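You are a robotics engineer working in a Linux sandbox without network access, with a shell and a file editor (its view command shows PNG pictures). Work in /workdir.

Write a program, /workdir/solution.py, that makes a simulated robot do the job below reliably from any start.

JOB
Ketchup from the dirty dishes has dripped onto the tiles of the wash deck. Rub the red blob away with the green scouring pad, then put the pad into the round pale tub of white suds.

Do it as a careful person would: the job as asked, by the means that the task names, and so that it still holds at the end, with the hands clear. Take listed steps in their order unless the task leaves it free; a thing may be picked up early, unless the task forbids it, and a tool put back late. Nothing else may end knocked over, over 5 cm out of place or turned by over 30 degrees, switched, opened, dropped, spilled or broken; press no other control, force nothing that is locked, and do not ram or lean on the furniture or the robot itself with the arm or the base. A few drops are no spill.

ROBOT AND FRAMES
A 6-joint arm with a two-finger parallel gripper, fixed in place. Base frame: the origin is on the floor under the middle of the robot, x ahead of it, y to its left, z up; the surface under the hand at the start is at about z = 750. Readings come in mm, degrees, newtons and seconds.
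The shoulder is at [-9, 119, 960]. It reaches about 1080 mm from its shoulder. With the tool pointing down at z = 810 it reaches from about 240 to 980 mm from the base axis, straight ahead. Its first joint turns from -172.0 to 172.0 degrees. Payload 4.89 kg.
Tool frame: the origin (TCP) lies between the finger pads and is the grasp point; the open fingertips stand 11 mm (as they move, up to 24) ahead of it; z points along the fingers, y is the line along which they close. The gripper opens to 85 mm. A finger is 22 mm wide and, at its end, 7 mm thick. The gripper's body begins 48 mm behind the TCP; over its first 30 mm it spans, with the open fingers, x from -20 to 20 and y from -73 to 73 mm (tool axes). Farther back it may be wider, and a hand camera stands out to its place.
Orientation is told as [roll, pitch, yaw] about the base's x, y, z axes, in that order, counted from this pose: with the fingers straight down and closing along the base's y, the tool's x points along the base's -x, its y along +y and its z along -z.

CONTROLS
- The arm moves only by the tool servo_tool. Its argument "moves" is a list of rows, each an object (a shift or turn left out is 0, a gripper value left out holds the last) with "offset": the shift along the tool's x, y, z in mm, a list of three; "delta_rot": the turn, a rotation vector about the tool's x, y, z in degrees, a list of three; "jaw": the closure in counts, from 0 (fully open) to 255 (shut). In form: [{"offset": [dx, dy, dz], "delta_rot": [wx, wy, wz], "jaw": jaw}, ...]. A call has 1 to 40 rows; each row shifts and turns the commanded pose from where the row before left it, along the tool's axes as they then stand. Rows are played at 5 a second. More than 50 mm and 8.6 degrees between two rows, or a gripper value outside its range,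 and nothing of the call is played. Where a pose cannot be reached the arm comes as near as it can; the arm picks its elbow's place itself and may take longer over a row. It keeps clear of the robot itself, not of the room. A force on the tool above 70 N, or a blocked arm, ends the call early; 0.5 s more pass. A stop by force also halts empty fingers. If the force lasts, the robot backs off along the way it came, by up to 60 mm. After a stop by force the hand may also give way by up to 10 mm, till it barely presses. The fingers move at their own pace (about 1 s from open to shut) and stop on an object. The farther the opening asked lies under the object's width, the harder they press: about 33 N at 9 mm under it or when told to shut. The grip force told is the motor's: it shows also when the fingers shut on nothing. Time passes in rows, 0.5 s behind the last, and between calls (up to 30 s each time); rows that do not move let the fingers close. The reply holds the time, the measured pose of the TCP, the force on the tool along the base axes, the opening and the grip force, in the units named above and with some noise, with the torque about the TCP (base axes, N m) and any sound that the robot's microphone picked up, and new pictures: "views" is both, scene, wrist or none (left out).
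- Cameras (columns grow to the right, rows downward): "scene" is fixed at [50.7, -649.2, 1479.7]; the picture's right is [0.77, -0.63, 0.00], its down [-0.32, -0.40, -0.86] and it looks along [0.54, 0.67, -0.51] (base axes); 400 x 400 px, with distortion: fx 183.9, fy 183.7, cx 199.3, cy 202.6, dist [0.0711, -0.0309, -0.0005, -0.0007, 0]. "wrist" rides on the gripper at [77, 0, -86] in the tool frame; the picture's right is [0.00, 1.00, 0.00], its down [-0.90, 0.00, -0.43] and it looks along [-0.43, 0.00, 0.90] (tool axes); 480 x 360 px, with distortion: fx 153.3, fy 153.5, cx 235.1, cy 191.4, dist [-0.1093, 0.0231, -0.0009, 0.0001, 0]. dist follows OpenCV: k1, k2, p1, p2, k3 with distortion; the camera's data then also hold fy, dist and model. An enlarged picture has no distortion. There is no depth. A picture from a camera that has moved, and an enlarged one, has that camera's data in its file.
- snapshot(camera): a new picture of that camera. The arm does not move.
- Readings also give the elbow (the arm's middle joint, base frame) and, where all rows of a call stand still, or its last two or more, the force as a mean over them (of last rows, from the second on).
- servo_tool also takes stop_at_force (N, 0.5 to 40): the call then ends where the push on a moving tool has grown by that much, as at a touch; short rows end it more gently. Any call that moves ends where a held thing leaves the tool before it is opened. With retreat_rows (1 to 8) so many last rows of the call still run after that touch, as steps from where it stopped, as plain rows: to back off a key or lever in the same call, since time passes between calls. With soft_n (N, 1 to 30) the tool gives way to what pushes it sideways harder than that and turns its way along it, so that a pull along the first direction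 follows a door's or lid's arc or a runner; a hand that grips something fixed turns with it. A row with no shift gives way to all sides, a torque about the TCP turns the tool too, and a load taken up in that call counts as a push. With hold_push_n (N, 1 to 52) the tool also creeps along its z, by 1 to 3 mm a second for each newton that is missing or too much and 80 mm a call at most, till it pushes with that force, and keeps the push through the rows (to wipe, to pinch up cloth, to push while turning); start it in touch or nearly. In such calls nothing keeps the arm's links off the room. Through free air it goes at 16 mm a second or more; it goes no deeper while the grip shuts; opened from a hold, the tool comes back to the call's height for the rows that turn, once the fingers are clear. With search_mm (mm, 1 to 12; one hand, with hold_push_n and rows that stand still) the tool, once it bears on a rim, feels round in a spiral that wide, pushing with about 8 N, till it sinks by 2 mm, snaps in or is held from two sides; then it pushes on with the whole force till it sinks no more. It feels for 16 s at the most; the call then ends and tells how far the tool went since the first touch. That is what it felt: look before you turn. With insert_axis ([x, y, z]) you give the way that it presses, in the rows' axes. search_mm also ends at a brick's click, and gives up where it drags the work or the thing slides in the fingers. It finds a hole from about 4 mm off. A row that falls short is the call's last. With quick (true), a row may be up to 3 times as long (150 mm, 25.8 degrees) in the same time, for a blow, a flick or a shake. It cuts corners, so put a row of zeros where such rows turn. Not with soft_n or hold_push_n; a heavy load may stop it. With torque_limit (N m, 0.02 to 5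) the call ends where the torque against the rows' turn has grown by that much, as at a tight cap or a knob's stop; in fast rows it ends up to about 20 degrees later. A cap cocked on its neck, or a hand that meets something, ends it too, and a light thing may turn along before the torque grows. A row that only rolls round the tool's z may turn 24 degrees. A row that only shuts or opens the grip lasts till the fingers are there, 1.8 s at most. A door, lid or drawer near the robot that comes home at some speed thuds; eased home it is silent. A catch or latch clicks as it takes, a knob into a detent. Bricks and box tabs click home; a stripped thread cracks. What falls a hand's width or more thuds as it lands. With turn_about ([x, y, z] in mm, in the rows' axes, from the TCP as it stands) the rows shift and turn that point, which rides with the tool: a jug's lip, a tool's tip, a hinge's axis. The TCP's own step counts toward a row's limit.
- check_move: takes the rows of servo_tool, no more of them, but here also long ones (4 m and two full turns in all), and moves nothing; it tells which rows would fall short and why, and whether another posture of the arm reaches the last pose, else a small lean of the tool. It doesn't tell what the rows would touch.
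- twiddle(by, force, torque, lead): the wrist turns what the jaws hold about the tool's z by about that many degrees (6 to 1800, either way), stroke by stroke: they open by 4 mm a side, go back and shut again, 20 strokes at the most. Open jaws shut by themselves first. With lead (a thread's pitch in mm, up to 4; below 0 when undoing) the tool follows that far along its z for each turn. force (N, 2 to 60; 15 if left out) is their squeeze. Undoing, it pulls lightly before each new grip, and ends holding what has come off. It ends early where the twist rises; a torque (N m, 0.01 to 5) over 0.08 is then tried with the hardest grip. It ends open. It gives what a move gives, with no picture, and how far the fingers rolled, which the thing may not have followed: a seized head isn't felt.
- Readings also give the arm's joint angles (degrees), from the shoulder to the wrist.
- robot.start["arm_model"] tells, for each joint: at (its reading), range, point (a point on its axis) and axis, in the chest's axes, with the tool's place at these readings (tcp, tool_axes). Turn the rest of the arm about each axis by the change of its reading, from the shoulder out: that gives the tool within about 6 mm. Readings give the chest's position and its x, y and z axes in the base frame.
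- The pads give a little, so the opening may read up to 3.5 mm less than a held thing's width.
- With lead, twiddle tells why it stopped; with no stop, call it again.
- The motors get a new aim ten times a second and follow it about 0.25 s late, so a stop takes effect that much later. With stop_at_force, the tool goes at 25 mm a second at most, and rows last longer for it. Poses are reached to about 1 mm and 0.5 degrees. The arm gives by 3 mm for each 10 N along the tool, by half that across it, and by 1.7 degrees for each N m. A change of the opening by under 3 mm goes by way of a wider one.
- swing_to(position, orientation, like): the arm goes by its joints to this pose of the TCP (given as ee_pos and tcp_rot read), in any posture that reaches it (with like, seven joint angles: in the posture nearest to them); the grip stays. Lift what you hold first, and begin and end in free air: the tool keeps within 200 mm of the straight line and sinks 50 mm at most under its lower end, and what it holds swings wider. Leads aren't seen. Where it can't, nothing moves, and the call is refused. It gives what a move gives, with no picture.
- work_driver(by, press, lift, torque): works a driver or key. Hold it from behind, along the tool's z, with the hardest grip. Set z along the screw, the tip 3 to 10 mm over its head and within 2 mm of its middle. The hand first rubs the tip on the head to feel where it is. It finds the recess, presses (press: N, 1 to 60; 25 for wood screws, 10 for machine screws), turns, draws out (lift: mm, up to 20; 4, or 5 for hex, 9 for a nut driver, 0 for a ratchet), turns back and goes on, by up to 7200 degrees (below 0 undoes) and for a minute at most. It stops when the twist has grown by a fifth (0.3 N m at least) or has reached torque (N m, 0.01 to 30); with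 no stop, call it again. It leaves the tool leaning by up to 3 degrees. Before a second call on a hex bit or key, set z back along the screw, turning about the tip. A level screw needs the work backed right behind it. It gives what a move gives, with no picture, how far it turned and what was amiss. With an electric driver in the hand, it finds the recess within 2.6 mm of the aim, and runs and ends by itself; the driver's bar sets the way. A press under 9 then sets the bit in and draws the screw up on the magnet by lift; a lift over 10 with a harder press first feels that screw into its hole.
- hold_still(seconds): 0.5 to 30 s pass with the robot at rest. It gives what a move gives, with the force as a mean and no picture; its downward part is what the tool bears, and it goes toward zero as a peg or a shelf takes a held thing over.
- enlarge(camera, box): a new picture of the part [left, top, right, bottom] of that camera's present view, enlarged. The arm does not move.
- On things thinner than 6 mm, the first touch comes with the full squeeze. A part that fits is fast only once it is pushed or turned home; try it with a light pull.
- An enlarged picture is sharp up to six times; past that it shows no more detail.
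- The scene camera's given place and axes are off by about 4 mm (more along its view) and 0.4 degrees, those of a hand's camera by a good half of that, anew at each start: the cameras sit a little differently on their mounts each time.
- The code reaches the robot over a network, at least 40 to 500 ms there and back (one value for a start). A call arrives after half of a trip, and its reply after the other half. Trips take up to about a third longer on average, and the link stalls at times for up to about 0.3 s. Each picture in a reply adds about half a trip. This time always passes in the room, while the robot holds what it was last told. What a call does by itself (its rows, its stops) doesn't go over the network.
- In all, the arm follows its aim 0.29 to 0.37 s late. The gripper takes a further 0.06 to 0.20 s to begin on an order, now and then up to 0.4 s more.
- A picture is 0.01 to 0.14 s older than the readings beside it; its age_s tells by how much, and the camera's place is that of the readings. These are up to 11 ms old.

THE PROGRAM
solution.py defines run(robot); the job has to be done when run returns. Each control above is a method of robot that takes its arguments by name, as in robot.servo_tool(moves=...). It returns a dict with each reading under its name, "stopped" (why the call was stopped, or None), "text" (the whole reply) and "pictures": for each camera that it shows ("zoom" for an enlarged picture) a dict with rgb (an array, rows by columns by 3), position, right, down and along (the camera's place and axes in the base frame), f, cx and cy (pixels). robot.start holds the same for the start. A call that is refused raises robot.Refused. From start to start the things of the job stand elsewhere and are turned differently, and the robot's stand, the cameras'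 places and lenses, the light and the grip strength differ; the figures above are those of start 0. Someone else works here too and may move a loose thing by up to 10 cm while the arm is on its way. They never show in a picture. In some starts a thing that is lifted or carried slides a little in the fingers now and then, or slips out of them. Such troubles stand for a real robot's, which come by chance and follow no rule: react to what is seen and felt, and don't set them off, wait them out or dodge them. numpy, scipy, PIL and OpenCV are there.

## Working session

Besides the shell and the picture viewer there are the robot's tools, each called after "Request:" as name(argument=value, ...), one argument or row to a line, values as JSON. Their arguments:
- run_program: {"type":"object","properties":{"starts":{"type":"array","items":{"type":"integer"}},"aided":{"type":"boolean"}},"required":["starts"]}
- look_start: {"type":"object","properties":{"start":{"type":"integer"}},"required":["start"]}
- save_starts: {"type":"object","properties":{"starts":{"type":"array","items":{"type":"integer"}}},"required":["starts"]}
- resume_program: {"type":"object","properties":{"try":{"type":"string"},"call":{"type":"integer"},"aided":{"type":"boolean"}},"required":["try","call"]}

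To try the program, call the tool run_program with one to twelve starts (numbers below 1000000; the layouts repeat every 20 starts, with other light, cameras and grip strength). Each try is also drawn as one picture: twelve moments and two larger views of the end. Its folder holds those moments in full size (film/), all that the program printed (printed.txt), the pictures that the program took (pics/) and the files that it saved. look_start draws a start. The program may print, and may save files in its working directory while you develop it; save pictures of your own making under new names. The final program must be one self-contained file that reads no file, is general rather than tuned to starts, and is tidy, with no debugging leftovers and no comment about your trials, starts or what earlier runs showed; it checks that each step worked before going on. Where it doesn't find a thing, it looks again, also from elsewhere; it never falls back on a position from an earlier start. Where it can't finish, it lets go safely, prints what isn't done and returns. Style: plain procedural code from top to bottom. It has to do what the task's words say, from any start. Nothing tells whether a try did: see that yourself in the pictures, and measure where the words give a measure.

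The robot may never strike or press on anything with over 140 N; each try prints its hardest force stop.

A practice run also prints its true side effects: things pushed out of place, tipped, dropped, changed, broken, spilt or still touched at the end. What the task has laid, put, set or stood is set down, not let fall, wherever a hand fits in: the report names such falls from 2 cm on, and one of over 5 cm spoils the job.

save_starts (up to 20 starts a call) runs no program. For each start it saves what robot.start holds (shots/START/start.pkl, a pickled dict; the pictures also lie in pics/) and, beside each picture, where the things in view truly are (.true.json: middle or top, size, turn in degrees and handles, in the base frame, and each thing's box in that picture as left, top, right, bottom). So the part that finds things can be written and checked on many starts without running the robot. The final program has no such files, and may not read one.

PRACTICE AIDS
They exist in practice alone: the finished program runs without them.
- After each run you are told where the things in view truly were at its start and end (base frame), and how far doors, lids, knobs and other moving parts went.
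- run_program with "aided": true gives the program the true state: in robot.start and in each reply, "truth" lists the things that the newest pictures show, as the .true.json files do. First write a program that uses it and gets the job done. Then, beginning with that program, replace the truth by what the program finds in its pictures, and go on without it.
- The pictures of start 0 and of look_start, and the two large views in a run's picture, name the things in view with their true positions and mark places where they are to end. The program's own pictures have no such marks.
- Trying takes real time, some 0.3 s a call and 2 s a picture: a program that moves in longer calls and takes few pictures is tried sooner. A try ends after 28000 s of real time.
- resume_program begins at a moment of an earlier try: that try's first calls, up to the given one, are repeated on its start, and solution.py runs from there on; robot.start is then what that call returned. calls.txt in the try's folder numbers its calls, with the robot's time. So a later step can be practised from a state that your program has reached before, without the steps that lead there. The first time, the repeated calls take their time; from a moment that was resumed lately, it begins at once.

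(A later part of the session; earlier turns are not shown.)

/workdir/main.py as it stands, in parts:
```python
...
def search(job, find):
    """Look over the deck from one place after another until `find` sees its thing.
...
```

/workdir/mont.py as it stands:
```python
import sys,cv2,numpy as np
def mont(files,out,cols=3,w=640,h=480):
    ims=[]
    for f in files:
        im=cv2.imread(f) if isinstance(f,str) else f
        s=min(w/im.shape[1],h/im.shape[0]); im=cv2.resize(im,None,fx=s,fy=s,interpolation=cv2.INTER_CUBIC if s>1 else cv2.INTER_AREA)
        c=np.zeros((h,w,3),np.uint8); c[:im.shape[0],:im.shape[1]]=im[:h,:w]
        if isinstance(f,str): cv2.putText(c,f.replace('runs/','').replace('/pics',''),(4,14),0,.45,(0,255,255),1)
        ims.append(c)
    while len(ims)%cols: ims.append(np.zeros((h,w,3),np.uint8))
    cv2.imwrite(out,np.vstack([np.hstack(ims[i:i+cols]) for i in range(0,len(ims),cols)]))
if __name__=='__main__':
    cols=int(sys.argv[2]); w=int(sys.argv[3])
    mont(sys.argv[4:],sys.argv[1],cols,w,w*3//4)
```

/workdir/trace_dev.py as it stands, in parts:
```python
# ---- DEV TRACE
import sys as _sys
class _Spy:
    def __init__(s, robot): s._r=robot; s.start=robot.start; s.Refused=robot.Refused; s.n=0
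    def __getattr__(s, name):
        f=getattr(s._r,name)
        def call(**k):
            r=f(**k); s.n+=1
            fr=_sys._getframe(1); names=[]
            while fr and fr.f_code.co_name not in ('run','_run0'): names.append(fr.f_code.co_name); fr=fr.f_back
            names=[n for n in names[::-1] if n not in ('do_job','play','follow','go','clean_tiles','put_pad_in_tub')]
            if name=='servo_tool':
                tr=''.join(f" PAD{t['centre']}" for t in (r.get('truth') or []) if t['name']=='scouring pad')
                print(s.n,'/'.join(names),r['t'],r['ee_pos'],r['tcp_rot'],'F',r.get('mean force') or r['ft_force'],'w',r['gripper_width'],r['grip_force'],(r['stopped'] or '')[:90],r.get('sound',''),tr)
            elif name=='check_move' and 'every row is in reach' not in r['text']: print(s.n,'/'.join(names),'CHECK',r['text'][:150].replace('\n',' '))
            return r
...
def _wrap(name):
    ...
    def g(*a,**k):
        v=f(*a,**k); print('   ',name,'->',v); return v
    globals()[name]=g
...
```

Request:
run_program(
  starts=[100,101,103,107],
)

```text
start 100: the program ran to its end; ended at 163 s after 83 calls; force stops 0; side effects: none; picture: runs/012_start100/film.png
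truly, at the start (base frame, mm): scouring pad middle [905.0, 155.0, 761.0]; soap tub middle [784.0, -229.0, 787.0], turned -2.0 degrees
truly, at the end (base frame, mm): scouring pad middle [786.0, -241.0, 797.0]; soap tub middle [784.0, -229.0, 787.0], turned -2.0 degrees; ladle middle [1074.0, 90.0, 854.0], turned -84.0 degrees
7, 784.4] [-0.1, -0.1, -15.8] F [-0.03, -0.93, 1.11] w 30.5 3.6   
49 rub/let_go/move_fingers 111.7 [661.7, 166.7, 784.0] [-0.1, 0.0, -15.8] F [0.0, -0.15, 0.34] w 85.1 0.2   
51 rub/let_go/go_vertically 114.2 [663.3, 167.9, 869.8] [-0.1, 0.0, -15.8] F [-0.21, 0.22, 0.15] w 85.1 0.1   
53 inspect_tiles 116.6 [740.9, 43.2, 869.9] [0.1, -0.3, 0.3] F [0.44, -0.54, 0.04] w 85.1 0.1   
    find_tub -> [ 786.5 -243.5]
    find_stain -> None
56 search 119.8 [786.9, 37.3, 1082.0] [0.5, -8.1, 0.2] F [-0.08, 0.0, 0.59] w 85.1 0.0   
    find_tub -> [ 784.5 -238. ]
    pad_lies_in_tub -> False
59 locate_pad 124.2 [645.1, 162.0, 870.8] [0.0, -0.1, -15.4] F [-0.47, 0.34, -0.45] w 85.1 0.1   
    find_tub -> None
    find_pad -> {'xy': array([655.3, 160.7]), 'yaw': np.float64(-16.191298053712128)}
63 pick_up_pad/straddle_pad 126.6 [655.9, 159.5, 871.1] [0.0, -0.1, -15.9] F [-0.15, -0.06, -0.2] w 85.1 0.0   
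65 pick_up_pad/straddle_pad/go_vertically 130.5 [653.9, 159.0, 807.0] [0.0, -0.1, -15.9] F [-0.14, -0.11, -0.27] w 85.1 0.0   
    find_pad -> {'xy': array([655.4, 161.1]), 'yaw': np.float64(-16.272238171041675)}
66 pick_up_pad/straddle_pad 132.0 [654.3, 159.9, 807.1] [0.0, -0.1, -15.9] F [0.0, -0.24, -0.2] w 85.1 0.1   
67 pick_up_pad/straddle_pad 134.6 [654.8, 161.1, 773.8] [0.0, -0.1, -15.9] F [0.08, -0.15, 0.27] w 85.1 0.1   
68 pick_up_pad/straddle_pad 136.0 [654.8, 161.1, 773.8] [0.0, -0.1, -15.9] F [0.07, -0.16, -0.08] w 85.1 0.2   
69 pick_up_pad/move_fingers 139.8 [654.7, 161.1, 774.3] [0.1, -0.1, -15.9] F [-0.1, 0.14, 0.18] w 19.3 8.8   
71 pick_up_pad/go_vertically 142.0 [654.4, 160.1, 807.0] [0.1, -0.1, -15.9] F [0.06, -0.01, -0.3] w 19.3 8.2   
73 lay_pad_in_tub/go_vertically 144.4 [655.6, 159.8, 868.7] [0.1, -0.1, -15.9] F [-0.13, -0.19, 0.21] w 19.3 8.2   
75 lay_pad_in_tub/hover_over_tub 149.2 [785.6, -239.1, 869.7] [0.1, -0.1, -15.9] F [0.1, -0.21, 0.23] w 19.3 8.1   
    find_tub -> [ 784.  -233.5]
77 lay_pad_in_tub/go_vertically 153.7 [785.8, -237.2, 803.2] [0.1, -0.1, -15.9] F [0.1, -0.23, 0.23] w 19.3 8.6   
78 lay_pad_in_tub/let_go/move_fingers 157.1 [785.7, -237.5, 802.7] [0.1, -0.1, -15.9] F [0.0, 0.02, -0.06] w 85.0 0.0   
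80 lay_pad_in_tub/let_go/go_vertically 159.5 [786.5, -238.6, 869.0] [0.1, -0.1, -15.9] F [-0.15, 0.5, 0.21] w 85.0 0.1   
82 search 162.7 [789.3, 42.0, 1084.5] [0.4, -7.8, 0.3] F [-0.03, 0.5, 0.35] w 85.0 0.1   
    find_tub -> [ 784.5 -235.5]
    pad_lies_in_tub -> True
Done: the tiles are clean and the pad is in the tub.

start 101: the program ran to its end; ended at 180 s after 85 calls; force stops 0; side effects: none; picture: runs/012_start101/film.png
truly, at the start (base frame, mm): scouring pad middle [905.0, 205.0, 761.0]; soap tub middle [884.0, -54.0, 787.0], turned -96.0 degrees
truly, at the end (base frame, mm): scouring pad middle [881.0, -60.0, 797.0]; soap tub middle [884.0, -54.0, 787.0], turned -96.0 degrees; ladle middle [1074.0, 140.0, 854.0], turned -84.0 degrees; deep plate middle [1169.0, 48.0, 848.0], turned -79.0 degrees
/go_vertically 119.3 [598.5, 178.4, 784.1] [0.1, -0.2, -18.2] F [0.81, -0.86, 2.14] w 30.8 3.7   
51 rub/let_go/move_fingers 122.9 [598.3, 178.5, 783.3] [0.1, -0.1, -18.3] F [0.14, -0.03, 0.53] w 85.4 0.1   
53 rub/let_go/go_vertically 125.8 [598.6, 180.0, 868.2] [0.0, -0.1, -18.2] F [-0.06, 0.11, 0.17] w 85.4 0.0   
55 inspect_tiles 128.5 [737.8, 97.7, 870.9] [-0.1, 0.0, 0.0] F [0.93, 0.17, 0.22] w 85.4 0.1   
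    find_tub -> None
    find_stain -> None
58 search 132.2 [788.4, 37.4, 1084.3] [0.4, -7.8, -0.1] F [0.02, 0.05, 0.67] w 85.4 0.0   
    find_tub -> [882.  -55.5]
    pad_lies_in_tub -> False
61 locate_pad 137.4 [577.7, 173.8, 867.7] [0.2, 0.0, -18.1] F [-0.16, 0.38, -0.5] w 85.4 0.1   
    find_tub -> None
    find_pad -> {'xy': array([598. , 172.2]), 'yaw': np.float64(-18.24141207578788)}
65 pick_up_pad/straddle_pad 140.3 [595.5, 171.3, 868.2] [0.2, 0.0, -18.6] F [0.29, 0.03, -0.02] w 85.4 0.1   
67 pick_up_pad/straddle_pad/go_vertically 144.5 [596.2, 172.9, 807.5] [0.2, 0.0, -18.6] F [0.12, 0.21, -0.05] w 85.4 0.1   
    find_pad -> {'xy': array([598.7, 172.4]), 'yaw': np.float64(-18.366595119211972)}
68 pick_up_pad/straddle_pad 146.3 [597.0, 173.5, 806.4] [0.2, 0.0, -18.6] F [0.07, 0.22, 0.2] w 85.4 0.0   
69 pick_up_pad/straddle_pad 149.1 [596.9, 172.1, 773.4] [0.2, 0.0, -18.6] F [0.07, -0.1, 0.09] w 85.4 0.1   
70 pick_up_pad/straddle_pad 150.6 [597.5, 172.5, 775.2] [0.2, 0.0, -18.6] F [-0.11, -0.18, 0.38] w 85.4 0.0   
71 pick_up_pad/move_fingers 155.0 [597.6, 173.0, 775.3] [0.4, 0.0, -18.5] F [-0.13, 0.18, 0.35] w 18.6 7.8   
73 pick_up_pad/go_vertically 157.5 [597.0, 171.4, 805.9] [0.4, 0.0, -18.5] F [-0.19, 0.16, -0.24] w 18.6 7.7   
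75 lay_pad_in_tub/go_vertically 160.2 [596.5, 172.1, 867.9] [0.1, 0.2, -18.5] F [-0.12, 0.2, 0.2] w 18.6 8.1   
77 lay_pad_in_tub/hover_over_tub 164.9 [878.8, -54.3, 868.2] [0.1, -0.3, -18.5] F [0.46, -0.11, 0.26] w 18.6 7.8   
    find_tub -> [884.  -53.5]
79 lay_pad_in_tub/go_vertically 169.8 [879.4, -56.4, 803.6] [0.1, -0.3, -18.4] F [-0.06, 0.26, 0.01] w 18.6 7.8   
80 lay_pad_in_tub/let_go/move_fingers 173.4 [879.4, -56.3, 802.8] [0.1, -0.3, -18.4] F [-0.14, 0.08, 0.15] w 85.0 0.0   
82 lay_pad_in_tub/let_go/go_vertically 176.0 [879.9, -56.8, 867.9] [0.1, -0.3, -18.4] F [-0.11, 0.04, 0.09] w 85.0 0.1   
84 search 179.2 [787.7, 37.6, 1084.2] [0.6, -8.3, -0.2] F [-0.42, 0.34, 0.25] w 85.0 0.1   
    find_tub -> [882.  -55.5]
    pad_lies_in_tub -> True
Done: the tiles are clean and the pad is in the tub.

start 103: the program ran to its end; ended at 170 s after 83 calls; force stops 0; side effects: none; picture: runs/012_start103/film.png
truly, at the start (base frame, mm): scouring pad middle [905.0, 205.0, 761.0]; soap tub middle [799.0, -122.0, 787.0], turned 174.0 degrees
truly, at the end (base frame, mm): scouring pad middle [796.0, -125.0, 797.0]; soap tub middle [799.0, -122.0, 787.0], turned 174.0 degrees; ladle middle [1074.0, 140.0, 854.0], turned -84.0 degrees; deep plate middle [1169.0, 48.0, 848.0], turned -79.0 degrees
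9.5, 784.5] [-0.2, 0.0, -9.6] F [0.69, -0.82, 2.13] w 29.2 4.1   
49 rub/let_go/move_fingers 116.2 [643.2, 220.2, 783.6] [-0.3, 0.0, -9.6] F [0.2, -0.15, 0.34] w 85.4 0.1   
51 rub/let_go/go_vertically 118.9 [642.3, 220.7, 868.7] [-0.3, 0.0, -9.6] F [0.03, -0.18, 0.12] w 85.4 0.1   
53 inspect_tiles 121.4 [735.6, 99.3, 869.9] [-0.2, 0.1, -0.3] F [0.38, -0.34, 0.03] w 85.4 0.0   
    find_tub -> [ 804. -131.]
    find_stain -> None
56 search 124.9 [787.6, 41.7, 1084.4] [0.0, -7.8, -0.3] F [-0.26, -0.25, 0.53] w 85.4 0.1   
    find_tub -> [ 797. -123.]
    pad_lies_in_tub -> False
59 locate_pad 129.9 [622.9, 216.2, 869.6] [-0.1, -0.1, -9.5] F [0.15, 0.59, -0.69] w 85.4 0.0   
    find_tub -> None
    find_pad -> {'xy': array([643.3, 217.4]), 'yaw': np.float64(-9.966167957950685)}
63 pick_up_pad/straddle_pad 132.5 [641.9, 220.6, 869.6] [-0.1, 0.0, -10.0] F [0.35, 0.22, -0.13] w 85.4 0.0   
65 pick_up_pad/straddle_pad/go_vertically 136.5 [641.8, 219.5, 805.9] [-0.1, -0.1, -10.0] F [0.13, -0.03, -0.03] w 85.4 0.1   
    find_pad -> {'xy': array([644.1, 216.5]), 'yaw': np.float64(-11.717168520641453)}
66 pick_up_pad/straddle_pad 138.2 [642.5, 218.9, 806.4] [-0.1, -0.1, -10.0] F [-0.12, -0.05, 0.2] w 85.4 0.0   
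67 pick_up_pad/straddle_pad 140.9 [642.1, 218.1, 773.9] [-0.1, -0.1, -10.0] F [0.07, 0.15, -0.01] w 85.4 0.1   
68 pick_up_pad/straddle_pad 142.4 [642.9, 217.7, 774.6] [-0.1, -0.1, -10.0] F [0.0, -0.07, 0.25] w 85.4 0.0   
69 pick_up_pad/move_fingers 147.1 [643.0, 217.7, 774.5] [0.0, -0.1, -10.0] F [-0.05, 0.02, 0.34] w 18.7 8.5   
71 pick_up_pad/go_vertically 149.4 [642.7, 217.6, 805.7] [0.0, -0.1, -10.0] F [0.34, 0.14, -0.09] w 18.7 8.1   
73 lay_pad_in_tub/go_vertically 151.9 [642.9, 217.0, 869.4] [0.0, -0.1, -10.0] F [-0.36, -0.47, 0.22] w 18.7 8.3   
75 lay_pad_in_tub/hover_over_tub 156.5 [795.3, -123.1, 870.4] [0.0, -0.1, -10.0] F [0.19, -0.38, -0.24] w 18.7 8.2   
    find_tub -> [ 801.5 -118.5]
77 lay_pad_in_tub/go_vertically 161.1 [794.9, -121.5, 803.9] [0.0, -0.1, -10.0] F [0.28, -0.28, 0.0] w 18.7 8.3   
78 lay_pad_in_tub/let_go/move_fingers 164.4 [794.9, -121.5, 804.1] [0.0, -0.1, -10.0] F [0.04, -0.03, 0.23] w 85.1 0.1   
80 lay_pad_in_tub/let_go/go_vertically 167.0 [795.3, -121.3, 869.7] [0.0, -0.1, -10.0] F [-0.3, 0.19, 0.16] w 85.1 0.1   
82 search 169.9 [787.7, 42.1, 1084.9] [0.2, -8.0, -0.5] F [-0.21, 0.52, 0.19] w 85.1 0.2   
    find_tub -> [ 797. -123.]
    pad_lies_in_tub -> True
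Done: the tiles are clean and the pad is in the tub.

start 107: the program ran to its end; ended at 154 s after 82 calls; force stops 0; side effects: none; picture: runs/012_start107/film.png
truly, at the start (base frame, mm): scouring pad middle [905.0, 255.0, 761.0]; soap tub middle [861.0, -104.0, 787.0], turned 22.0 degrees
truly, at the end (base frame, mm): scouring pad middle [860.0, -112.0, 797.0]; soap tub middle [861.0, -104.0, 787.0], turned 22.0 degrees
 [631.0, 252.9, 782.5] [-0.1, 0.0, -12.8] F [1.19, -1.24, 3.3] w 30.2 3.9   
48 rub/go_vertically 103.3 [630.4, 253.9, 784.7] [-0.1, 0.1, -12.8] F [0.66, -1.05, 2.36] w 30.2 3.3   
49 rub/let_go/move_fingers 106.6 [629.9, 253.7, 783.6] [-0.1, 0.2, -12.8] F [0.01, -0.27, 0.5] w 85.0 0.1   
51 rub/let_go/go_vertically 109.0 [629.3, 254.3, 869.0] [-0.1, 0.1, -12.8] F [0.1, -0.08, 0.27] w 85.0 0.1   
53 inspect_tiles 111.2 [740.1, 143.8, 869.3] [-0.4, 0.0, 0.1] F [0.55, -0.29, 0.03] w 85.0 0.1   
    find_tub -> [ 871.5 -126. ]
    find_stain -> None
56 search 114.1 [789.0, 40.1, 1085.3] [0.3, -7.9, 0.2] F [0.05, -0.08, 0.6] w 85.0 0.0   
    find_tub -> [ 864.5 -110.5]
    pad_lies_in_tub -> False
59 locate_pad 118.3 [612.2, 247.0, 870.1] [-0.2, -0.1, -12.6] F [0.0, 0.56, -0.11] w 85.0 0.0   
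    find_tub -> None
    find_pad -> {'xy': array([627.5, 249. ]), 'yaw': np.float64(-12.82838361441066)}
63 pick_up_pad/straddle_pad 120.2 [626.9, 248.9, 869.7] [-0.2, -0.1, -12.6] F [0.17, 0.48, -0.07] w 85.0 0.0   
65 pick_up_pad/straddle_pad/go_vertically 123.8 [626.7, 248.8, 806.8] [-0.2, -0.1, -12.6] F [0.23, 0.19, -0.1] w 85.0 0.0   
    find_pad -> {'xy': array([628.4, 249.2]), 'yaw': np.float64(-14.174435235302923)}
66 pick_up_pad/straddle_pad 125.2 [627.8, 248.6, 806.8] [-0.2, -0.1, -12.6] F [0.04, 0.22, -0.17] w 85.0 0.0   
67 pick_up_pad/straddle_pad 127.7 [628.1, 248.6, 774.7] [-0.2, -0.1, -12.6] F [0.22, 0.0, -0.19] w 85.0 0.0   
68 pick_up_pad/move_fingers 132.2 [627.5, 248.6, 774.2] [0.0, -0.1, -12.6] F [0.13, 0.25, 0.41] w 18.6 7.9   
70 pick_up_pad/go_vertically 134.2 [627.6, 248.8, 806.9] [0.0, -0.1, -12.6] F [0.11, -0.23, 0.23] w 18.6 7.5   
72 lay_pad_in_tub/go_vertically 136.3 [627.7, 249.4, 869.6] [0.0, -0.1, -12.6] F [-0.01, -0.23, 0.06] w 18.6 7.9   
74 lay_pad_in_tub/hover_over_tub 141.1 [863.1, -110.6, 869.3] [0.0, -0.1, -12.6] F [0.5, -0.42, 0.04] w 18.6 7.5   
    find_tub -> [ 864. -106.]
76 lay_pad_in_tub/go_vertically 145.3 [863.9, -111.1, 804.0] [0.0, -0.1, -12.6] F [0.11, -0.31, 0.45] w 18.6 7.7   
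77 lay_pad_in_tub/let_go/move_fingers 149.0 [863.9, -111.1, 804.1] [0.0, -0.1, -12.6] F [0.01, 0.2, 0.01] w 85.2 0.0   
79 lay_pad_in_tub/let_go/go_vertically 151.2 [863.5, -110.6, 869.1] [0.0, -0.1, -12.6] F [0.04, -0.05, -0.1] w 85.2 0.0   
81 search 153.8 [789.5, 38.9, 1083.9] [0.2, -7.8, 0.1] F [-0.78, 0.31, 0.45] w 85.2 0.1   
    find_tub -> [ 864.5 -110.5]
    pad_lies_in_tub -> True
Done: the tiles are clean and the pad is in the tub.
```

```bash
cd /workdir && cat runs/012_start100/printed.txt | head -52 | cut -c1-220; ls runs/012_start100/pics | grep png | tr '\n' ' '; python3 mont.py v/m.png 4 450 runs/012_start*/pics/*zoom.png
```

```text
2 search 2.9 [790.3, 38.9, 1086.1] [0.5, -8.0, 0.2] F [0.32, 0.33, 0.26] w 85.3 0.0   
    find_blob -> [700.4  43.5]
5 search 5.0 [790.1, 38.8, 1086.1] [0.5, -8.0, 0.2] F [0.07, -0.11, 0.22] w 85.3 0.1   
    find_tub -> [ 784.5 -238. ]
    find_pad -> {'xy': array([902.5, 147.4]), 'yaw': np.float64(-13.323160719626012)}
8 inspect_tiles 9.2 [739.4, 43.6, 871.5] [0.2, -0.2, 0.1] F [-0.21, 0.0, -0.57] w 85.3 0.1   
    find_tub -> [ 784.  -243.5]
    find_stain -> [700.   44.8]
11 locate_pad 12.2 [883.8, 146.6, 870.2] [0.0, 0.1, -13.2] F [0.53, -0.11, 0.28] w 85.3 0.0   
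    find_tub -> None
    find_pad -> {'xy': array([901.6, 150. ]), 'yaw': np.float64(-18.875848164837446)}
15 pick_up_pad/straddle_pad 14.6 [902.0, 152.3, 870.8] [0.0, 0.0, -19.1] F [0.34, -0.06, 0.05] w 85.3 0.0   
17 pick_up_pad/straddle_pad/go_vertically 18.5 [903.4, 151.7, 807.5] [0.0, 0.0, -19.1] F [-0.08, -0.4, -0.32] w 85.3 0.1   
    find_pad -> {'xy': array([901.6, 150.8]), 'yaw': np.float64(-20.628116716917418)}
18 pick_up_pad/straddle_pad 20.0 [903.4, 151.7, 807.6] [0.0, 0.0, -19.1] F [-0.07, -0.3, -0.02] w 85.3 0.0   
19 pick_up_pad/straddle_pad 22.6 [902.4, 151.2, 774.2] [0.0, 0.0, -19.1] F [0.06, -0.23, 0.11] w 85.3 0.1   
20 pick_up_pad/straddle_pad/feel_deck 25.2 [901.2, 150.7, 760.7] [0.0, 0.0, -19.1] F [-0.7, 0.1, 0.8] w 85.3 0.0 stopped in row 9: the force on the tool changed by as much as was asked; the commanded pos  
21 pick_up_pad/straddle_pad 26.8 [901.6, 151.6, 775.1] [0.0, 0.0, -18.6] F [0.15, -0.1, 0.09] w 85.3 0.0   
22 pick_up_pad/move_fingers 31.0 [902.7, 151.4, 775.9] [0.1, 0.0, -18.6] F [-0.06, 0.13, 0.2] w 18.3 7.9   
24 pick_up_pad/go_vertically 33.2 [902.3, 150.3, 806.9] [0.1, 0.0, -18.6] F [-0.11, 0.22, -0.35] w 18.3 8.1   
26 lay_pad_on 43.8 [701.0, 44.2, 806.4] [0.1, 0.0, -18.6] F [-0.13, 0.0, 0.07] w 18.3 8.1   
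28 lay_pad_on/set_down/go_vertically 46.2 [700.0, 44.2, 784.0] [0.1, 0.0, -18.6] F [-0.08, -0.02, -0.42] w 18.3 8.2   
29 lay_pad_on/set_down/let_go/move_fingers 50.0 [700.0, 44.2, 784.0] [0.1, 0.0, -18.6] F [0.17, 0.03, -0.03] w 85.2 0.1   
31 lay_pad_on/set_down/let_go/go_vertically 52.6 [701.4, 44.6, 867.0] [0.1, 0.0, -18.6] F [0.02, -0.21, -0.31] w 85.2 0.1   
33 locate_pad 54.2 [680.5, 43.3, 867.4] [0.1, 0.0, -18.6] F [-0.58, 0.02, -0.17] w 85.2 0.0   
    find_tub -> None
    find_pad -> {'xy': array([700.6,  39.9]), 'yaw': np.float64(-15.839983898087828)}
37 rub/straddle_pad 56.6 [700.4, 40.4, 868.9] [0.1, 0.0, -15.8] F [0.37, -0.21, 0.08] w 85.2 0.0   
39 rub/straddle_pad/go_vertically 60.5 [700.6, 38.3, 804.6] [0.1, 0.0, -15.8] F [-0.24, 0.03, -0.15] w 85.2 0.0   
    find_pad -> {'xy': array([701. ,  40.1]), 'yaw': np.float64(-16.415815529015422)}
40 rub/straddle_pad 62.1 [702.0, 38.6, 805.7] [0.1, 0.0, -15.8] F [0.27, -0.2, -0.14] w 85.2 0.0   
41 rub/straddle_pad 64.3 [703.2, 39.2, 782.5] [0.1, 0.0, -15.8] F [0.0, -0.12, -0.25] w 85.2 0.0   
42 rub/move_fingers 67.5 [703.3, 38.5, 783.5] [-0.2, -0.1, -15.8] F [0.3, 0.38, 1.79] w 30.5 4.1   
43 rub 73.8 [708.5, 45.1, 781.0] [0.0, 0.0, -15.8] F [-1.25, -0.36, 3.33] w 30.5 4.0   
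44 rub 84.3 [719.2, 44.1, 781.9] [-0.1, 0.0, -15.8] F [-0.67, -0.6, 2.48] w 30.5 4.0   
45 rub 99.8 [727.5, 42.4, 781.6] [-0.1, 0.0, -15.8] F [-0.53, -1.1, 2.39] w 30.5 3.6   
46 rub 106.7 [661.6, 166.0, 781.9] [0.0, -0.1, -15.8] F [0.25, -0.98, 2.29] w 30.5 3.9   
48 rub/go_vertically 108.2 [662.0, 166.7, 784.4] [-0.1, -0.1, -15.8] F [-0.03, -0.93, 1.11] w 30.5 3.6   
49 rub/let_go/move_fingers 111.7 [661.7, 166.7, 784.0] [-0.1, 0.0, -15.8] F [0.0, -0.15, 0.34] w 85.1 0.2   
51 rub/let_go/go_vertically 114.2 [663.3, 167.9, 869.8] [-0.1, 0.0, -15.8] F [-0.21, 0.22, 0.15] w 85.1 0.1   
53 inspect_tiles 116.6 [740.9, 43.2, 869.9] [0.1, -0.3, 0.3] F [0.44, -0.54, 0.04] w 85.1 0.1   
    find_tub -> [ 786.5 -243.5]
    find_stain -> None
56 search 119.8 [786.9, 37.3, 1082.0] [0.5, -8.1, 0.2] F [-0.08, 0.0, 0.59] w 85.1 0.0   
    find_tub -> [ 784.5 -238. ]
    pad_lies_in_tub -> False
59 locate_pad 124.2 [645.1, 162.0, 870.8] [0.0, -0.1, -15.4] F [-0.47, 0.34, -0.45] w 85.1 0.1   
    find_tub -> None
    find_pad -> {'xy': array([655.3, 160.7]), 'yaw': np.float64(-16.191298053712128)}
63 pick_up_pad/straddle_pad 126.6 [655.9, 159.5, 871.1] [0.0, -0.1, -15.9] F [-0.15, -0.06, -0.2] w 85.1 0.0   
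65 pick_up_pad/straddle_pad/go_vertically 130.5 [653.9, 159.0, 807.0] [0.0, -0.1, -15.9] F [-0.14, -0.11, -0.27] w 85.1 0.0   
    find_pad -> {'xy': array([655.4, 161.1]), 'yaw': np.float64(-16.272238171041675)}
000_scene.png 000_wrist.png 003_wrist.png 007_wrist.png 009_wrist.png 010_zoom.png 014_wrist.png 019_wrist.png 041_wrist.png 047_wrist.png 068_wrist.png 069_zoom.png 072_wrist.png 076_wrist.png 081_wrist.png 093_wrist.png 103_wrist.png 
```

View /workdir/v/m.png

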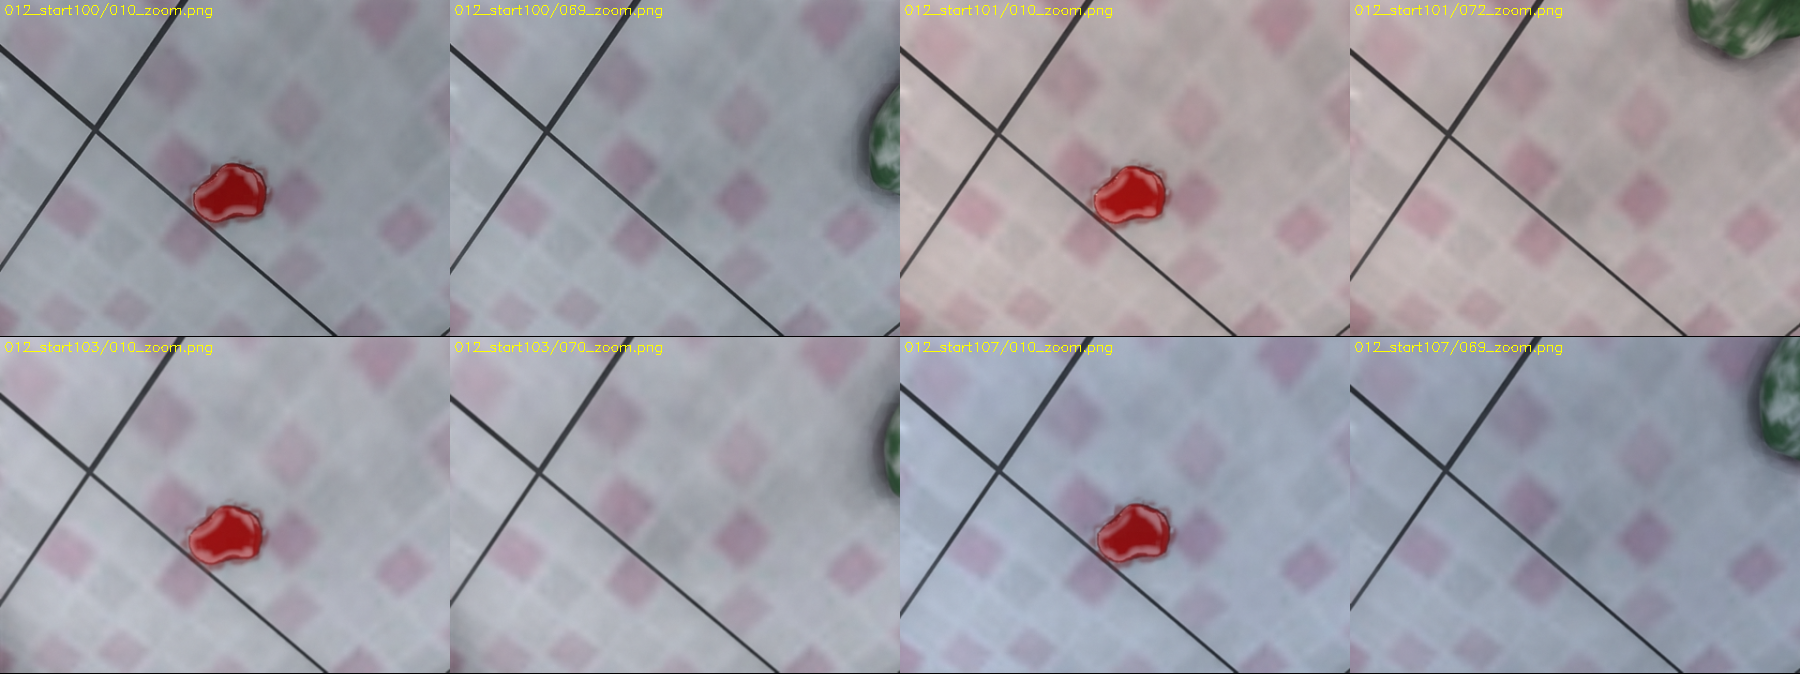

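View /workdir/runs/012_start107/film.png

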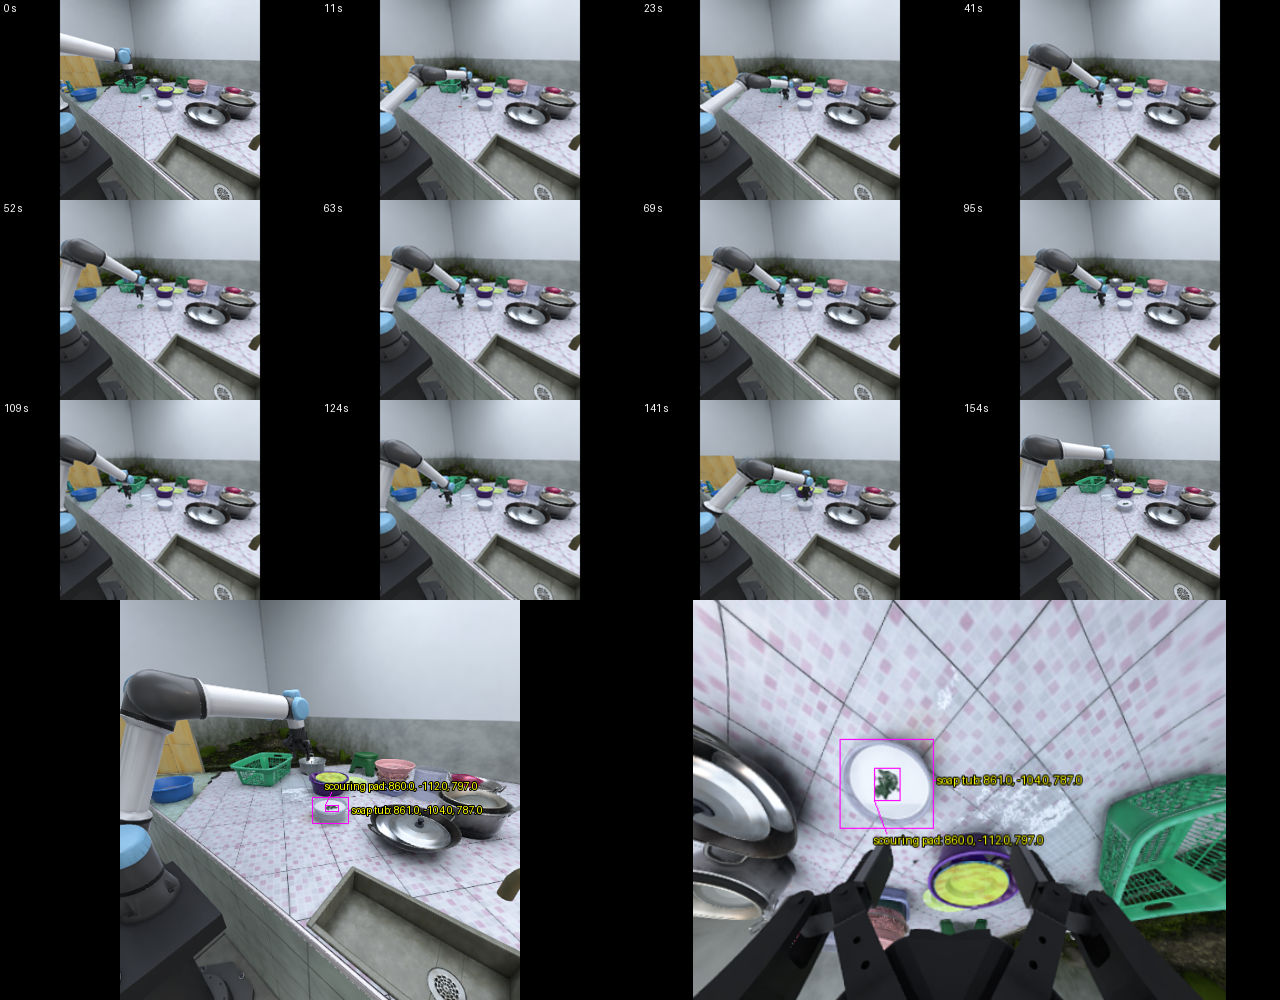

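```bash
cd /workdir && python3 - <<'EOF'
s=open('trace_dev.py').read()
s=s.replace("import sys as _sys\n","import sys as _sys\ndef _p(*a):\n    with open('trace.txt','a') as f: print(*a,file=f)\n").replace("print(s.n","_p(s.n").replace("print('   '","_p('   '").replace("[:90]","[:200]")
open('trace_dev.py','w').write(s)
EOF
cat main.py trace_dev.py > solution.py
cat > summ.py <<'EOF'
import sys,glob,re
for d in sorted(glob.glob(f'runs/{sys.argv[1]}_start*')):
    L=open(d+'/trace.txt').read().splitlines()
    stops=[l.split()[1].split('/')[-1]+':'+l.split('stopped')[1][:60] if 'stopped' in l else l[:80] for l in L if ('stopped' in l or 'left the tool' in l) and 'feel_deck' not in l]
    firm=[re.search(r' w (\S+) (\S+)',l).groups() for l in L if re.match(r'\d+ (pick_up_pad/go_vert|rub/move_fingers)',l)]
    rubF=[float(re.search(r'F \[\S+ \S+ (\S+)\]',l).group(1)) for l in L if re.match(r'\d+ rub \d',l)]
    print(d[5:],'grips',' '.join('/'.join(f) for f in firm),'rubF',rubF,'stain',[l.split('->')[1].strip() for l in L if 'find_stain' in l][1:],'checks',sum('CHECK' in l for l in L),'drag',sum('drag' in l for l in L),stops,open(d+'/printed.txt').read()[:9])
EOF
```

```text
(no output)
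```

Request:
run_program(
  starts=[102,104,105,106,108,109,110,111,112,113,114,115],
)

```text
start 102: the program ran to its end; ended at 149 s after 82 calls; force stops 0; side effects: none; picture: runs/013_start102/film.png
truly, at the start (base frame, mm): scouring pad middle [905.0, 205.0, 761.0]; soap tub middle [818.0, -130.0, 787.0], turned 16.0 degrees
truly, at the end (base frame, mm): scouring pad middle [819.0, -134.0, 797.0]; soap tub middle [818.0, -130.0, 787.0], turned 16.0 degrees; ladle middle [1074.0, 140.0, 854.0], turned -84.0 degrees; deep plate middle [1169.0, 48.0, 848.0], turned -79.0 degrees; deep plate middle [1169.0, 48.0, 844.0], turned -90.0 degrees
Done: the tiles are clean and the pad is in the tub.

start 104: the program ran to its end; ended at 152 s after 83 calls; force stops 0; side effects: none; picture: runs/013_start104/film.png
truly, at the start (base frame, mm): scouring pad middle [905.0, 155.0, 761.0]; soap tub middle [793.0, -169.0, 787.0], turned -119.0 degrees
truly, at the end (base frame, mm): scouring pad middle [791.0, -175.0, 797.0]; soap tub middle [793.0, -169.0, 787.0], turned -119.0 degrees; ladle middle [1074.0, 90.0, 854.0], turned -84.0 degrees; deep plate middle [1169.0, -2.0, 848.0], turned -79.0 degrees
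Done: the tiles are clean and the pad is in the tub.

start 105: the program ran to its end; ended at 162 s after 82 calls; force stops 0; side effects: none; picture: runs/013_start105/film.png
truly, at the start (base frame, mm): scouring pad middle [905.0, 205.0, 761.0]; soap tub middle [813.0, -148.0, 787.0], turned -152.0 degrees
truly, at the end (base frame, mm): scouring pad middle [812.0, -150.0, 797.0]; soap tub middle [813.0, -148.0, 787.0], turned -152.0 degrees; ladle middle [1074.0, 140.0, 854.0], turned -84.0 degrees; deep plate middle [1169.0, 48.0, 848.0], turned -79.0 degrees
Done: the tiles are clean and the pad is in the tub.

start 106: the program ran to its end; ended at 159 s after 85 calls; force stops 0; side effects: none; picture: runs/013_start106/film.png
truly, at the start (base frame, mm): scouring pad middle [955.0, 255.0, 761.0]; soap tub middle [780.0, -58.0, 787.0], turned -102.0 degrees
truly, at the end (base frame, mm): scouring pad middle [779.0, -63.0, 797.0]; soap tub middle [780.0, -58.0, 787.0], turned -102.0 degrees
Done: the tiles are clean and the pad is in the tub.

start 108: the program ran to its end; ended at 154 s after 82 calls; force stops 0; side effects: none; picture: runs/013_start108/film.png
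truly, at the start (base frame, mm): scouring pad middle [905.0, 155.0, 761.0]; soap tub middle [748.0, -142.0, 787.0], turned 89.0 degrees
truly, at the end (base frame, mm): scouring pad middle [747.0, -140.0, 797.0]; soap tub middle [748.0, -142.0, 787.0], turned 89.0 degrees; ladle middle [1074.0, 90.0, 854.0], turned -84.0 degrees
Done: the tiles are clean and the pad is in the tub.

start 109: the program ran to its end; ended at 157 s after 82 calls; force stops 0; side effects: none; picture: runs/013_start109/film.png
truly, at the start (base frame, mm): scouring pad middle [955.0, 205.0, 761.0]; soap tub middle [912.0, -57.0, 787.0], turned -2.0 degrees
truly, at the end (base frame, mm): scouring pad middle [913.0, -60.0, 797.0]; soap tub middle [912.0, -57.0, 787.0], turned -2.0 degrees
Done: the tiles are clean and the pad is in the tub.

start 110: the program ran to its end; ended at 159 s after 86 calls; force stops 0; side effects: none; picture: runs/013_start110/film.png
truly, at the start (base frame, mm): scouring pad middle [955.0, 255.0, 761.0]; soap tub middle [854.0, -52.0, 787.0], turned 107.0 degrees
truly, at the end (base frame, mm): scouring pad middle [854.0, -59.0, 798.0]; soap tub middle [854.0, -52.0, 787.0], turned 107.0 degrees
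Done: the tiles are clean and the pad is in the tub.

start 111: the program ran to its end; ended at 172 s after 83 calls; force stops 0; side effects: none; picture: runs/013_start111/film.png
truly, at the start (base frame, mm): scouring pad middle [955.0, 205.0, 761.0]; soap tub middle [913.0, -44.0, 787.0], turned 87.0 degrees
truly, at the end (base frame, mm): scouring pad middle [914.0, -49.0, 797.0]; soap tub middle [913.0, -44.0, 787.0], turned 87.0 degrees
Done: the tiles are clean and the pad is in the tub.

start 112: the program ran to its end; ended at 157 s after 82 calls; force stops 0; side effects: none; picture: runs/013_start112/film.png
truly, at the start (base frame, mm): scouring pad middle [905.0, 155.0, 761.0]; soap tub middle [746.0, -152.0, 787.0], turned 169.0 degrees
truly, at the end (base frame, mm): scouring pad middle [744.0, -152.0, 797.0]; soap tub middle [746.0, -152.0, 787.0], turned 169.0 degrees; ladle middle [1074.0, 90.0, 854.0], turned -84.0 degrees; deep plate middle [1169.0, -2.0, 848.0], turned -79.0 degrees
Done: the tiles are clean and the pad is in the tub.

start 113: the program ran to its end; ended at 160 s after 86 calls; force stops 0; side effects: none; picture: runs/013_start113/film.png
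truly, at the start (base frame, mm): scouring pad middle [955.0, 255.0, 761.0]; soap tub middle [905.0, -82.0, 787.0], turned -72.0 degrees
truly, at the end (base frame, mm): scouring pad middle [902.0, -82.0, 797.0]; soap tub middle [905.0, -82.0, 787.0], turned -72.0 degrees
Done: the tiles are clean and the pad is in the tub.

start 114: the program ran to its end; ended at 157 s after 83 calls; force stops 0; side effects: none; picture: runs/013_start114/film.png
truly, at the start (base frame, mm): scouring pad middle [905.0, 155.0, 761.0]; soap tub middle [732.0, -175.0, 787.0], turned -113.0 degrees
truly, at the end (base frame, mm): scouring pad middle [733.0, -179.0, 797.0]; soap tub middle [732.0, -175.0, 787.0], turned -113.0 degrees; ladle middle [1074.0, 90.0, 854.0], turned -84.0 degrees; deep plate middle [1169.0, -2.0, 848.0], turned -79.0 degrees; deep plate middle [1169.0, -2.0, 844.0], turned -90.0 degrees
Done: the tiles are clean and the pad is in the tub.

start 115: the program ran to its end; ended at 180 s after 82 calls; force stops 0; side effects: none; picture: runs/013_start115/film.png
truly, at the start (base frame, mm): scouring pad middle [905.0, 205.0, 761.0]; soap tub middle [748.0, -177.0, 787.0], turned -94.0 degrees
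truly, at the end (base frame, mm): scouring pad middle [745.0, -184.0, 797.0]; soap tub middle [748.0, -177.0, 787.0], turned -94.0 degrees; ladle middle [1074.0, 140.0, 854.0], turned -84.0 degrees; deep plate middle [1169.0, 48.0, 848.0], turned -79.0 degrees
Done: the tiles are clean and the pad is in the tub.
```

```bash
cd /workdir && python3 summ.py 013; grep -h -m3 CHECK runs/013_start106/trace.txt | cut -c1-250; grep -h feel_deck runs/013_start*/trace.txt | cut -c1-120;  grep -h feel_deck runs/013_start102/trace.txt; python3 mont.py v/m.png 4 400 $(for d in runs/013_start*; do ls $d/pics/*zoom.png | tail -1; done)
```

```text
013_start102 grips 19.0/7.0 30.8/3.4 19.3/7.7 rubF [3.22, 2.35, 2.12, 2.52] stain ['None'] checks 0 drag 0 [] Done: the
013_start104 grips 19.0/8.1 30.9/3.6 19.1/7.1 rubF [3.3, 2.77, 2.59, 2.39] stain ['None'] checks 0 drag 0 [] Done: the
013_start105 grips 18.9/8.0 30.9/4.0 18.8/7.8 rubF [4.04, 3.38, 3.18, 3.16] stain ['None'] checks 0 drag 0 [] Done: the
013_start106 grips 18.4/7.9 32.0/4.9 18.6/7.5 rubF [1.1, 0.79, 0.72, 0.8] stain ['None'] checks 2 drag 0 [] Done: the
013_start108 grips 17.9/8.8 30.3/3.6 18.1/8.1 rubF [2.97, 3.2, 2.83, 4.2] stain ['None'] checks 0 drag 0 [] Done: the
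013_start109 grips 18.2/8.3 30.4/3.5 18.0/8.9 rubF [4.04, 2.92, 3.34, 3.16] stain ['None'] checks 0 drag 0 [] Done: the
14 pick_up_pad/straddle_pad/least_lean/in_reach CHECK would fall short: row 1 (row 1: joint 3 at its end (1 is at the shoulder); short by 14.0 mm and 4.0 degrees; no clear posture reaches the last pose fr
17 pick_up_pad/straddle_pad/go_vertically/least_lean/in_reach CHECK would fall short: row 1 (row 1: joint 3 at its end (1 is at the shoulder); short by 10.0 mm and 2.0 degrees; no clear posture reaches the last pose fr
20 pick_up_pad/straddle_pad/feel_deck 22.3 [903.8, 202.2, 761.0] [-0.1, -0.1, -18.1] F [-0.1, -0.7, 0.7] w 85.1 0.4 stop
20 pick_up_pad/straddle_pad/feel_deck 23.2 [901.1, 156.9, 760.8] [0.1, 0.1, -18.5] F [0.8, 0.4, 0.4] w 85.0 0.1 stopped 
20 pick_up_pad/straddle_pad/feel_deck 26.2 [902.9, 206.1, 760.8] [0.0, -0.1, -18.1] F [0.9, -0.3, 0.5] w 85.5 0.1 stoppe
22 pick_up_pad/straddle_pad/feel_deck 24.3 [953.6, 253.9, 761.5] [0.6, -1.5, -17.6] F [-1.1, -0.8, 0.4] w 85.2 0.1 stopp
20 pick_up_pad/straddle_pad/feel_deck 22.8 [904.4, 155.2, 760.8] [0.0, -0.1, -17.3] F [0.4, 0.3, 0.6] w 85.3 0.1 stopped
20 pick_up_pad/straddle_pad/feel_deck 24.0 [951.5, 205.5, 760.9] [0.1, -0.1, -17.7] F [0.8, 0.2, 1.3] w 84.9 0.4 stopped
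22 pick_up_pad/straddle_pad/feel_deck 25.1 [952.9, 256.1, 761.4] [0.6, -1.3, -18.8] F [0.5, -0.2, 0.4] w 85.3 0.2 stoppe
20 pick_up_pad/straddle_pad/feel_deck 28.9 [951.9, 205.0, 760.6] [0.0, -0.1, -17.0] F [0.7, -0.5, 0.2] w 85.2 0.4 stoppe
20 pick_up_pad/straddle_pad/feel_deck 24.6 [905.3, 150.1, 760.8] [0.0, -0.1, -17.6] F [0.0, 0.5, 0.6] w 85.3 0.1 stopped
22 pick_up_pad/straddle_pad/feel_deck 25.5 [951.5, 257.4, 761.5] [0.6, -1.1, -18.5] F [-0.1, -0.7, 1.8] w 85.2 0.4 stopp
20 pick_up_pad/straddle_pad/feel_deck 24.3 [903.3, 156.0, 760.8] [0.0, 0.1, -18.4] F [0.7, 0.8, 0.8] w 85.2 0.2 stopped 
20 pick_up_pad/straddle_pad/feel_deck 30.5 [903.7, 204.4, 760.8] [0.0, 0.1, -18.2] F [0.6, 0.0, -0.2] w 85.2 0.4 stopped
20 pick_up_pad/straddle_pad/feel_deck 22.3 [903.8, 202.2, 761.0] [-0.1, -0.1, -18.1] F [-0.1, -0.7, 0.7] w 85.1 0.4 stopped in row 9: the force on the tool changed by as much as was asked; the commanded pose now lies on the row's line, as far along as the tool got  Traceback (most recent call last):
  File "/workdir/summ.py", line 5, in <module>
    firm=[re.search(r' w (\S+) (\S+)',l).groups() for l in L if re.match(r'\d+ (pick_up_pad/go_vert|rub/move_fingers)',l)]
          ^^^^^^^^^^^^^^^^^^^^^^^^^^^^^^^^^^^^^
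AttributeError: 'NoneType' object has no attribute 'groups'
```

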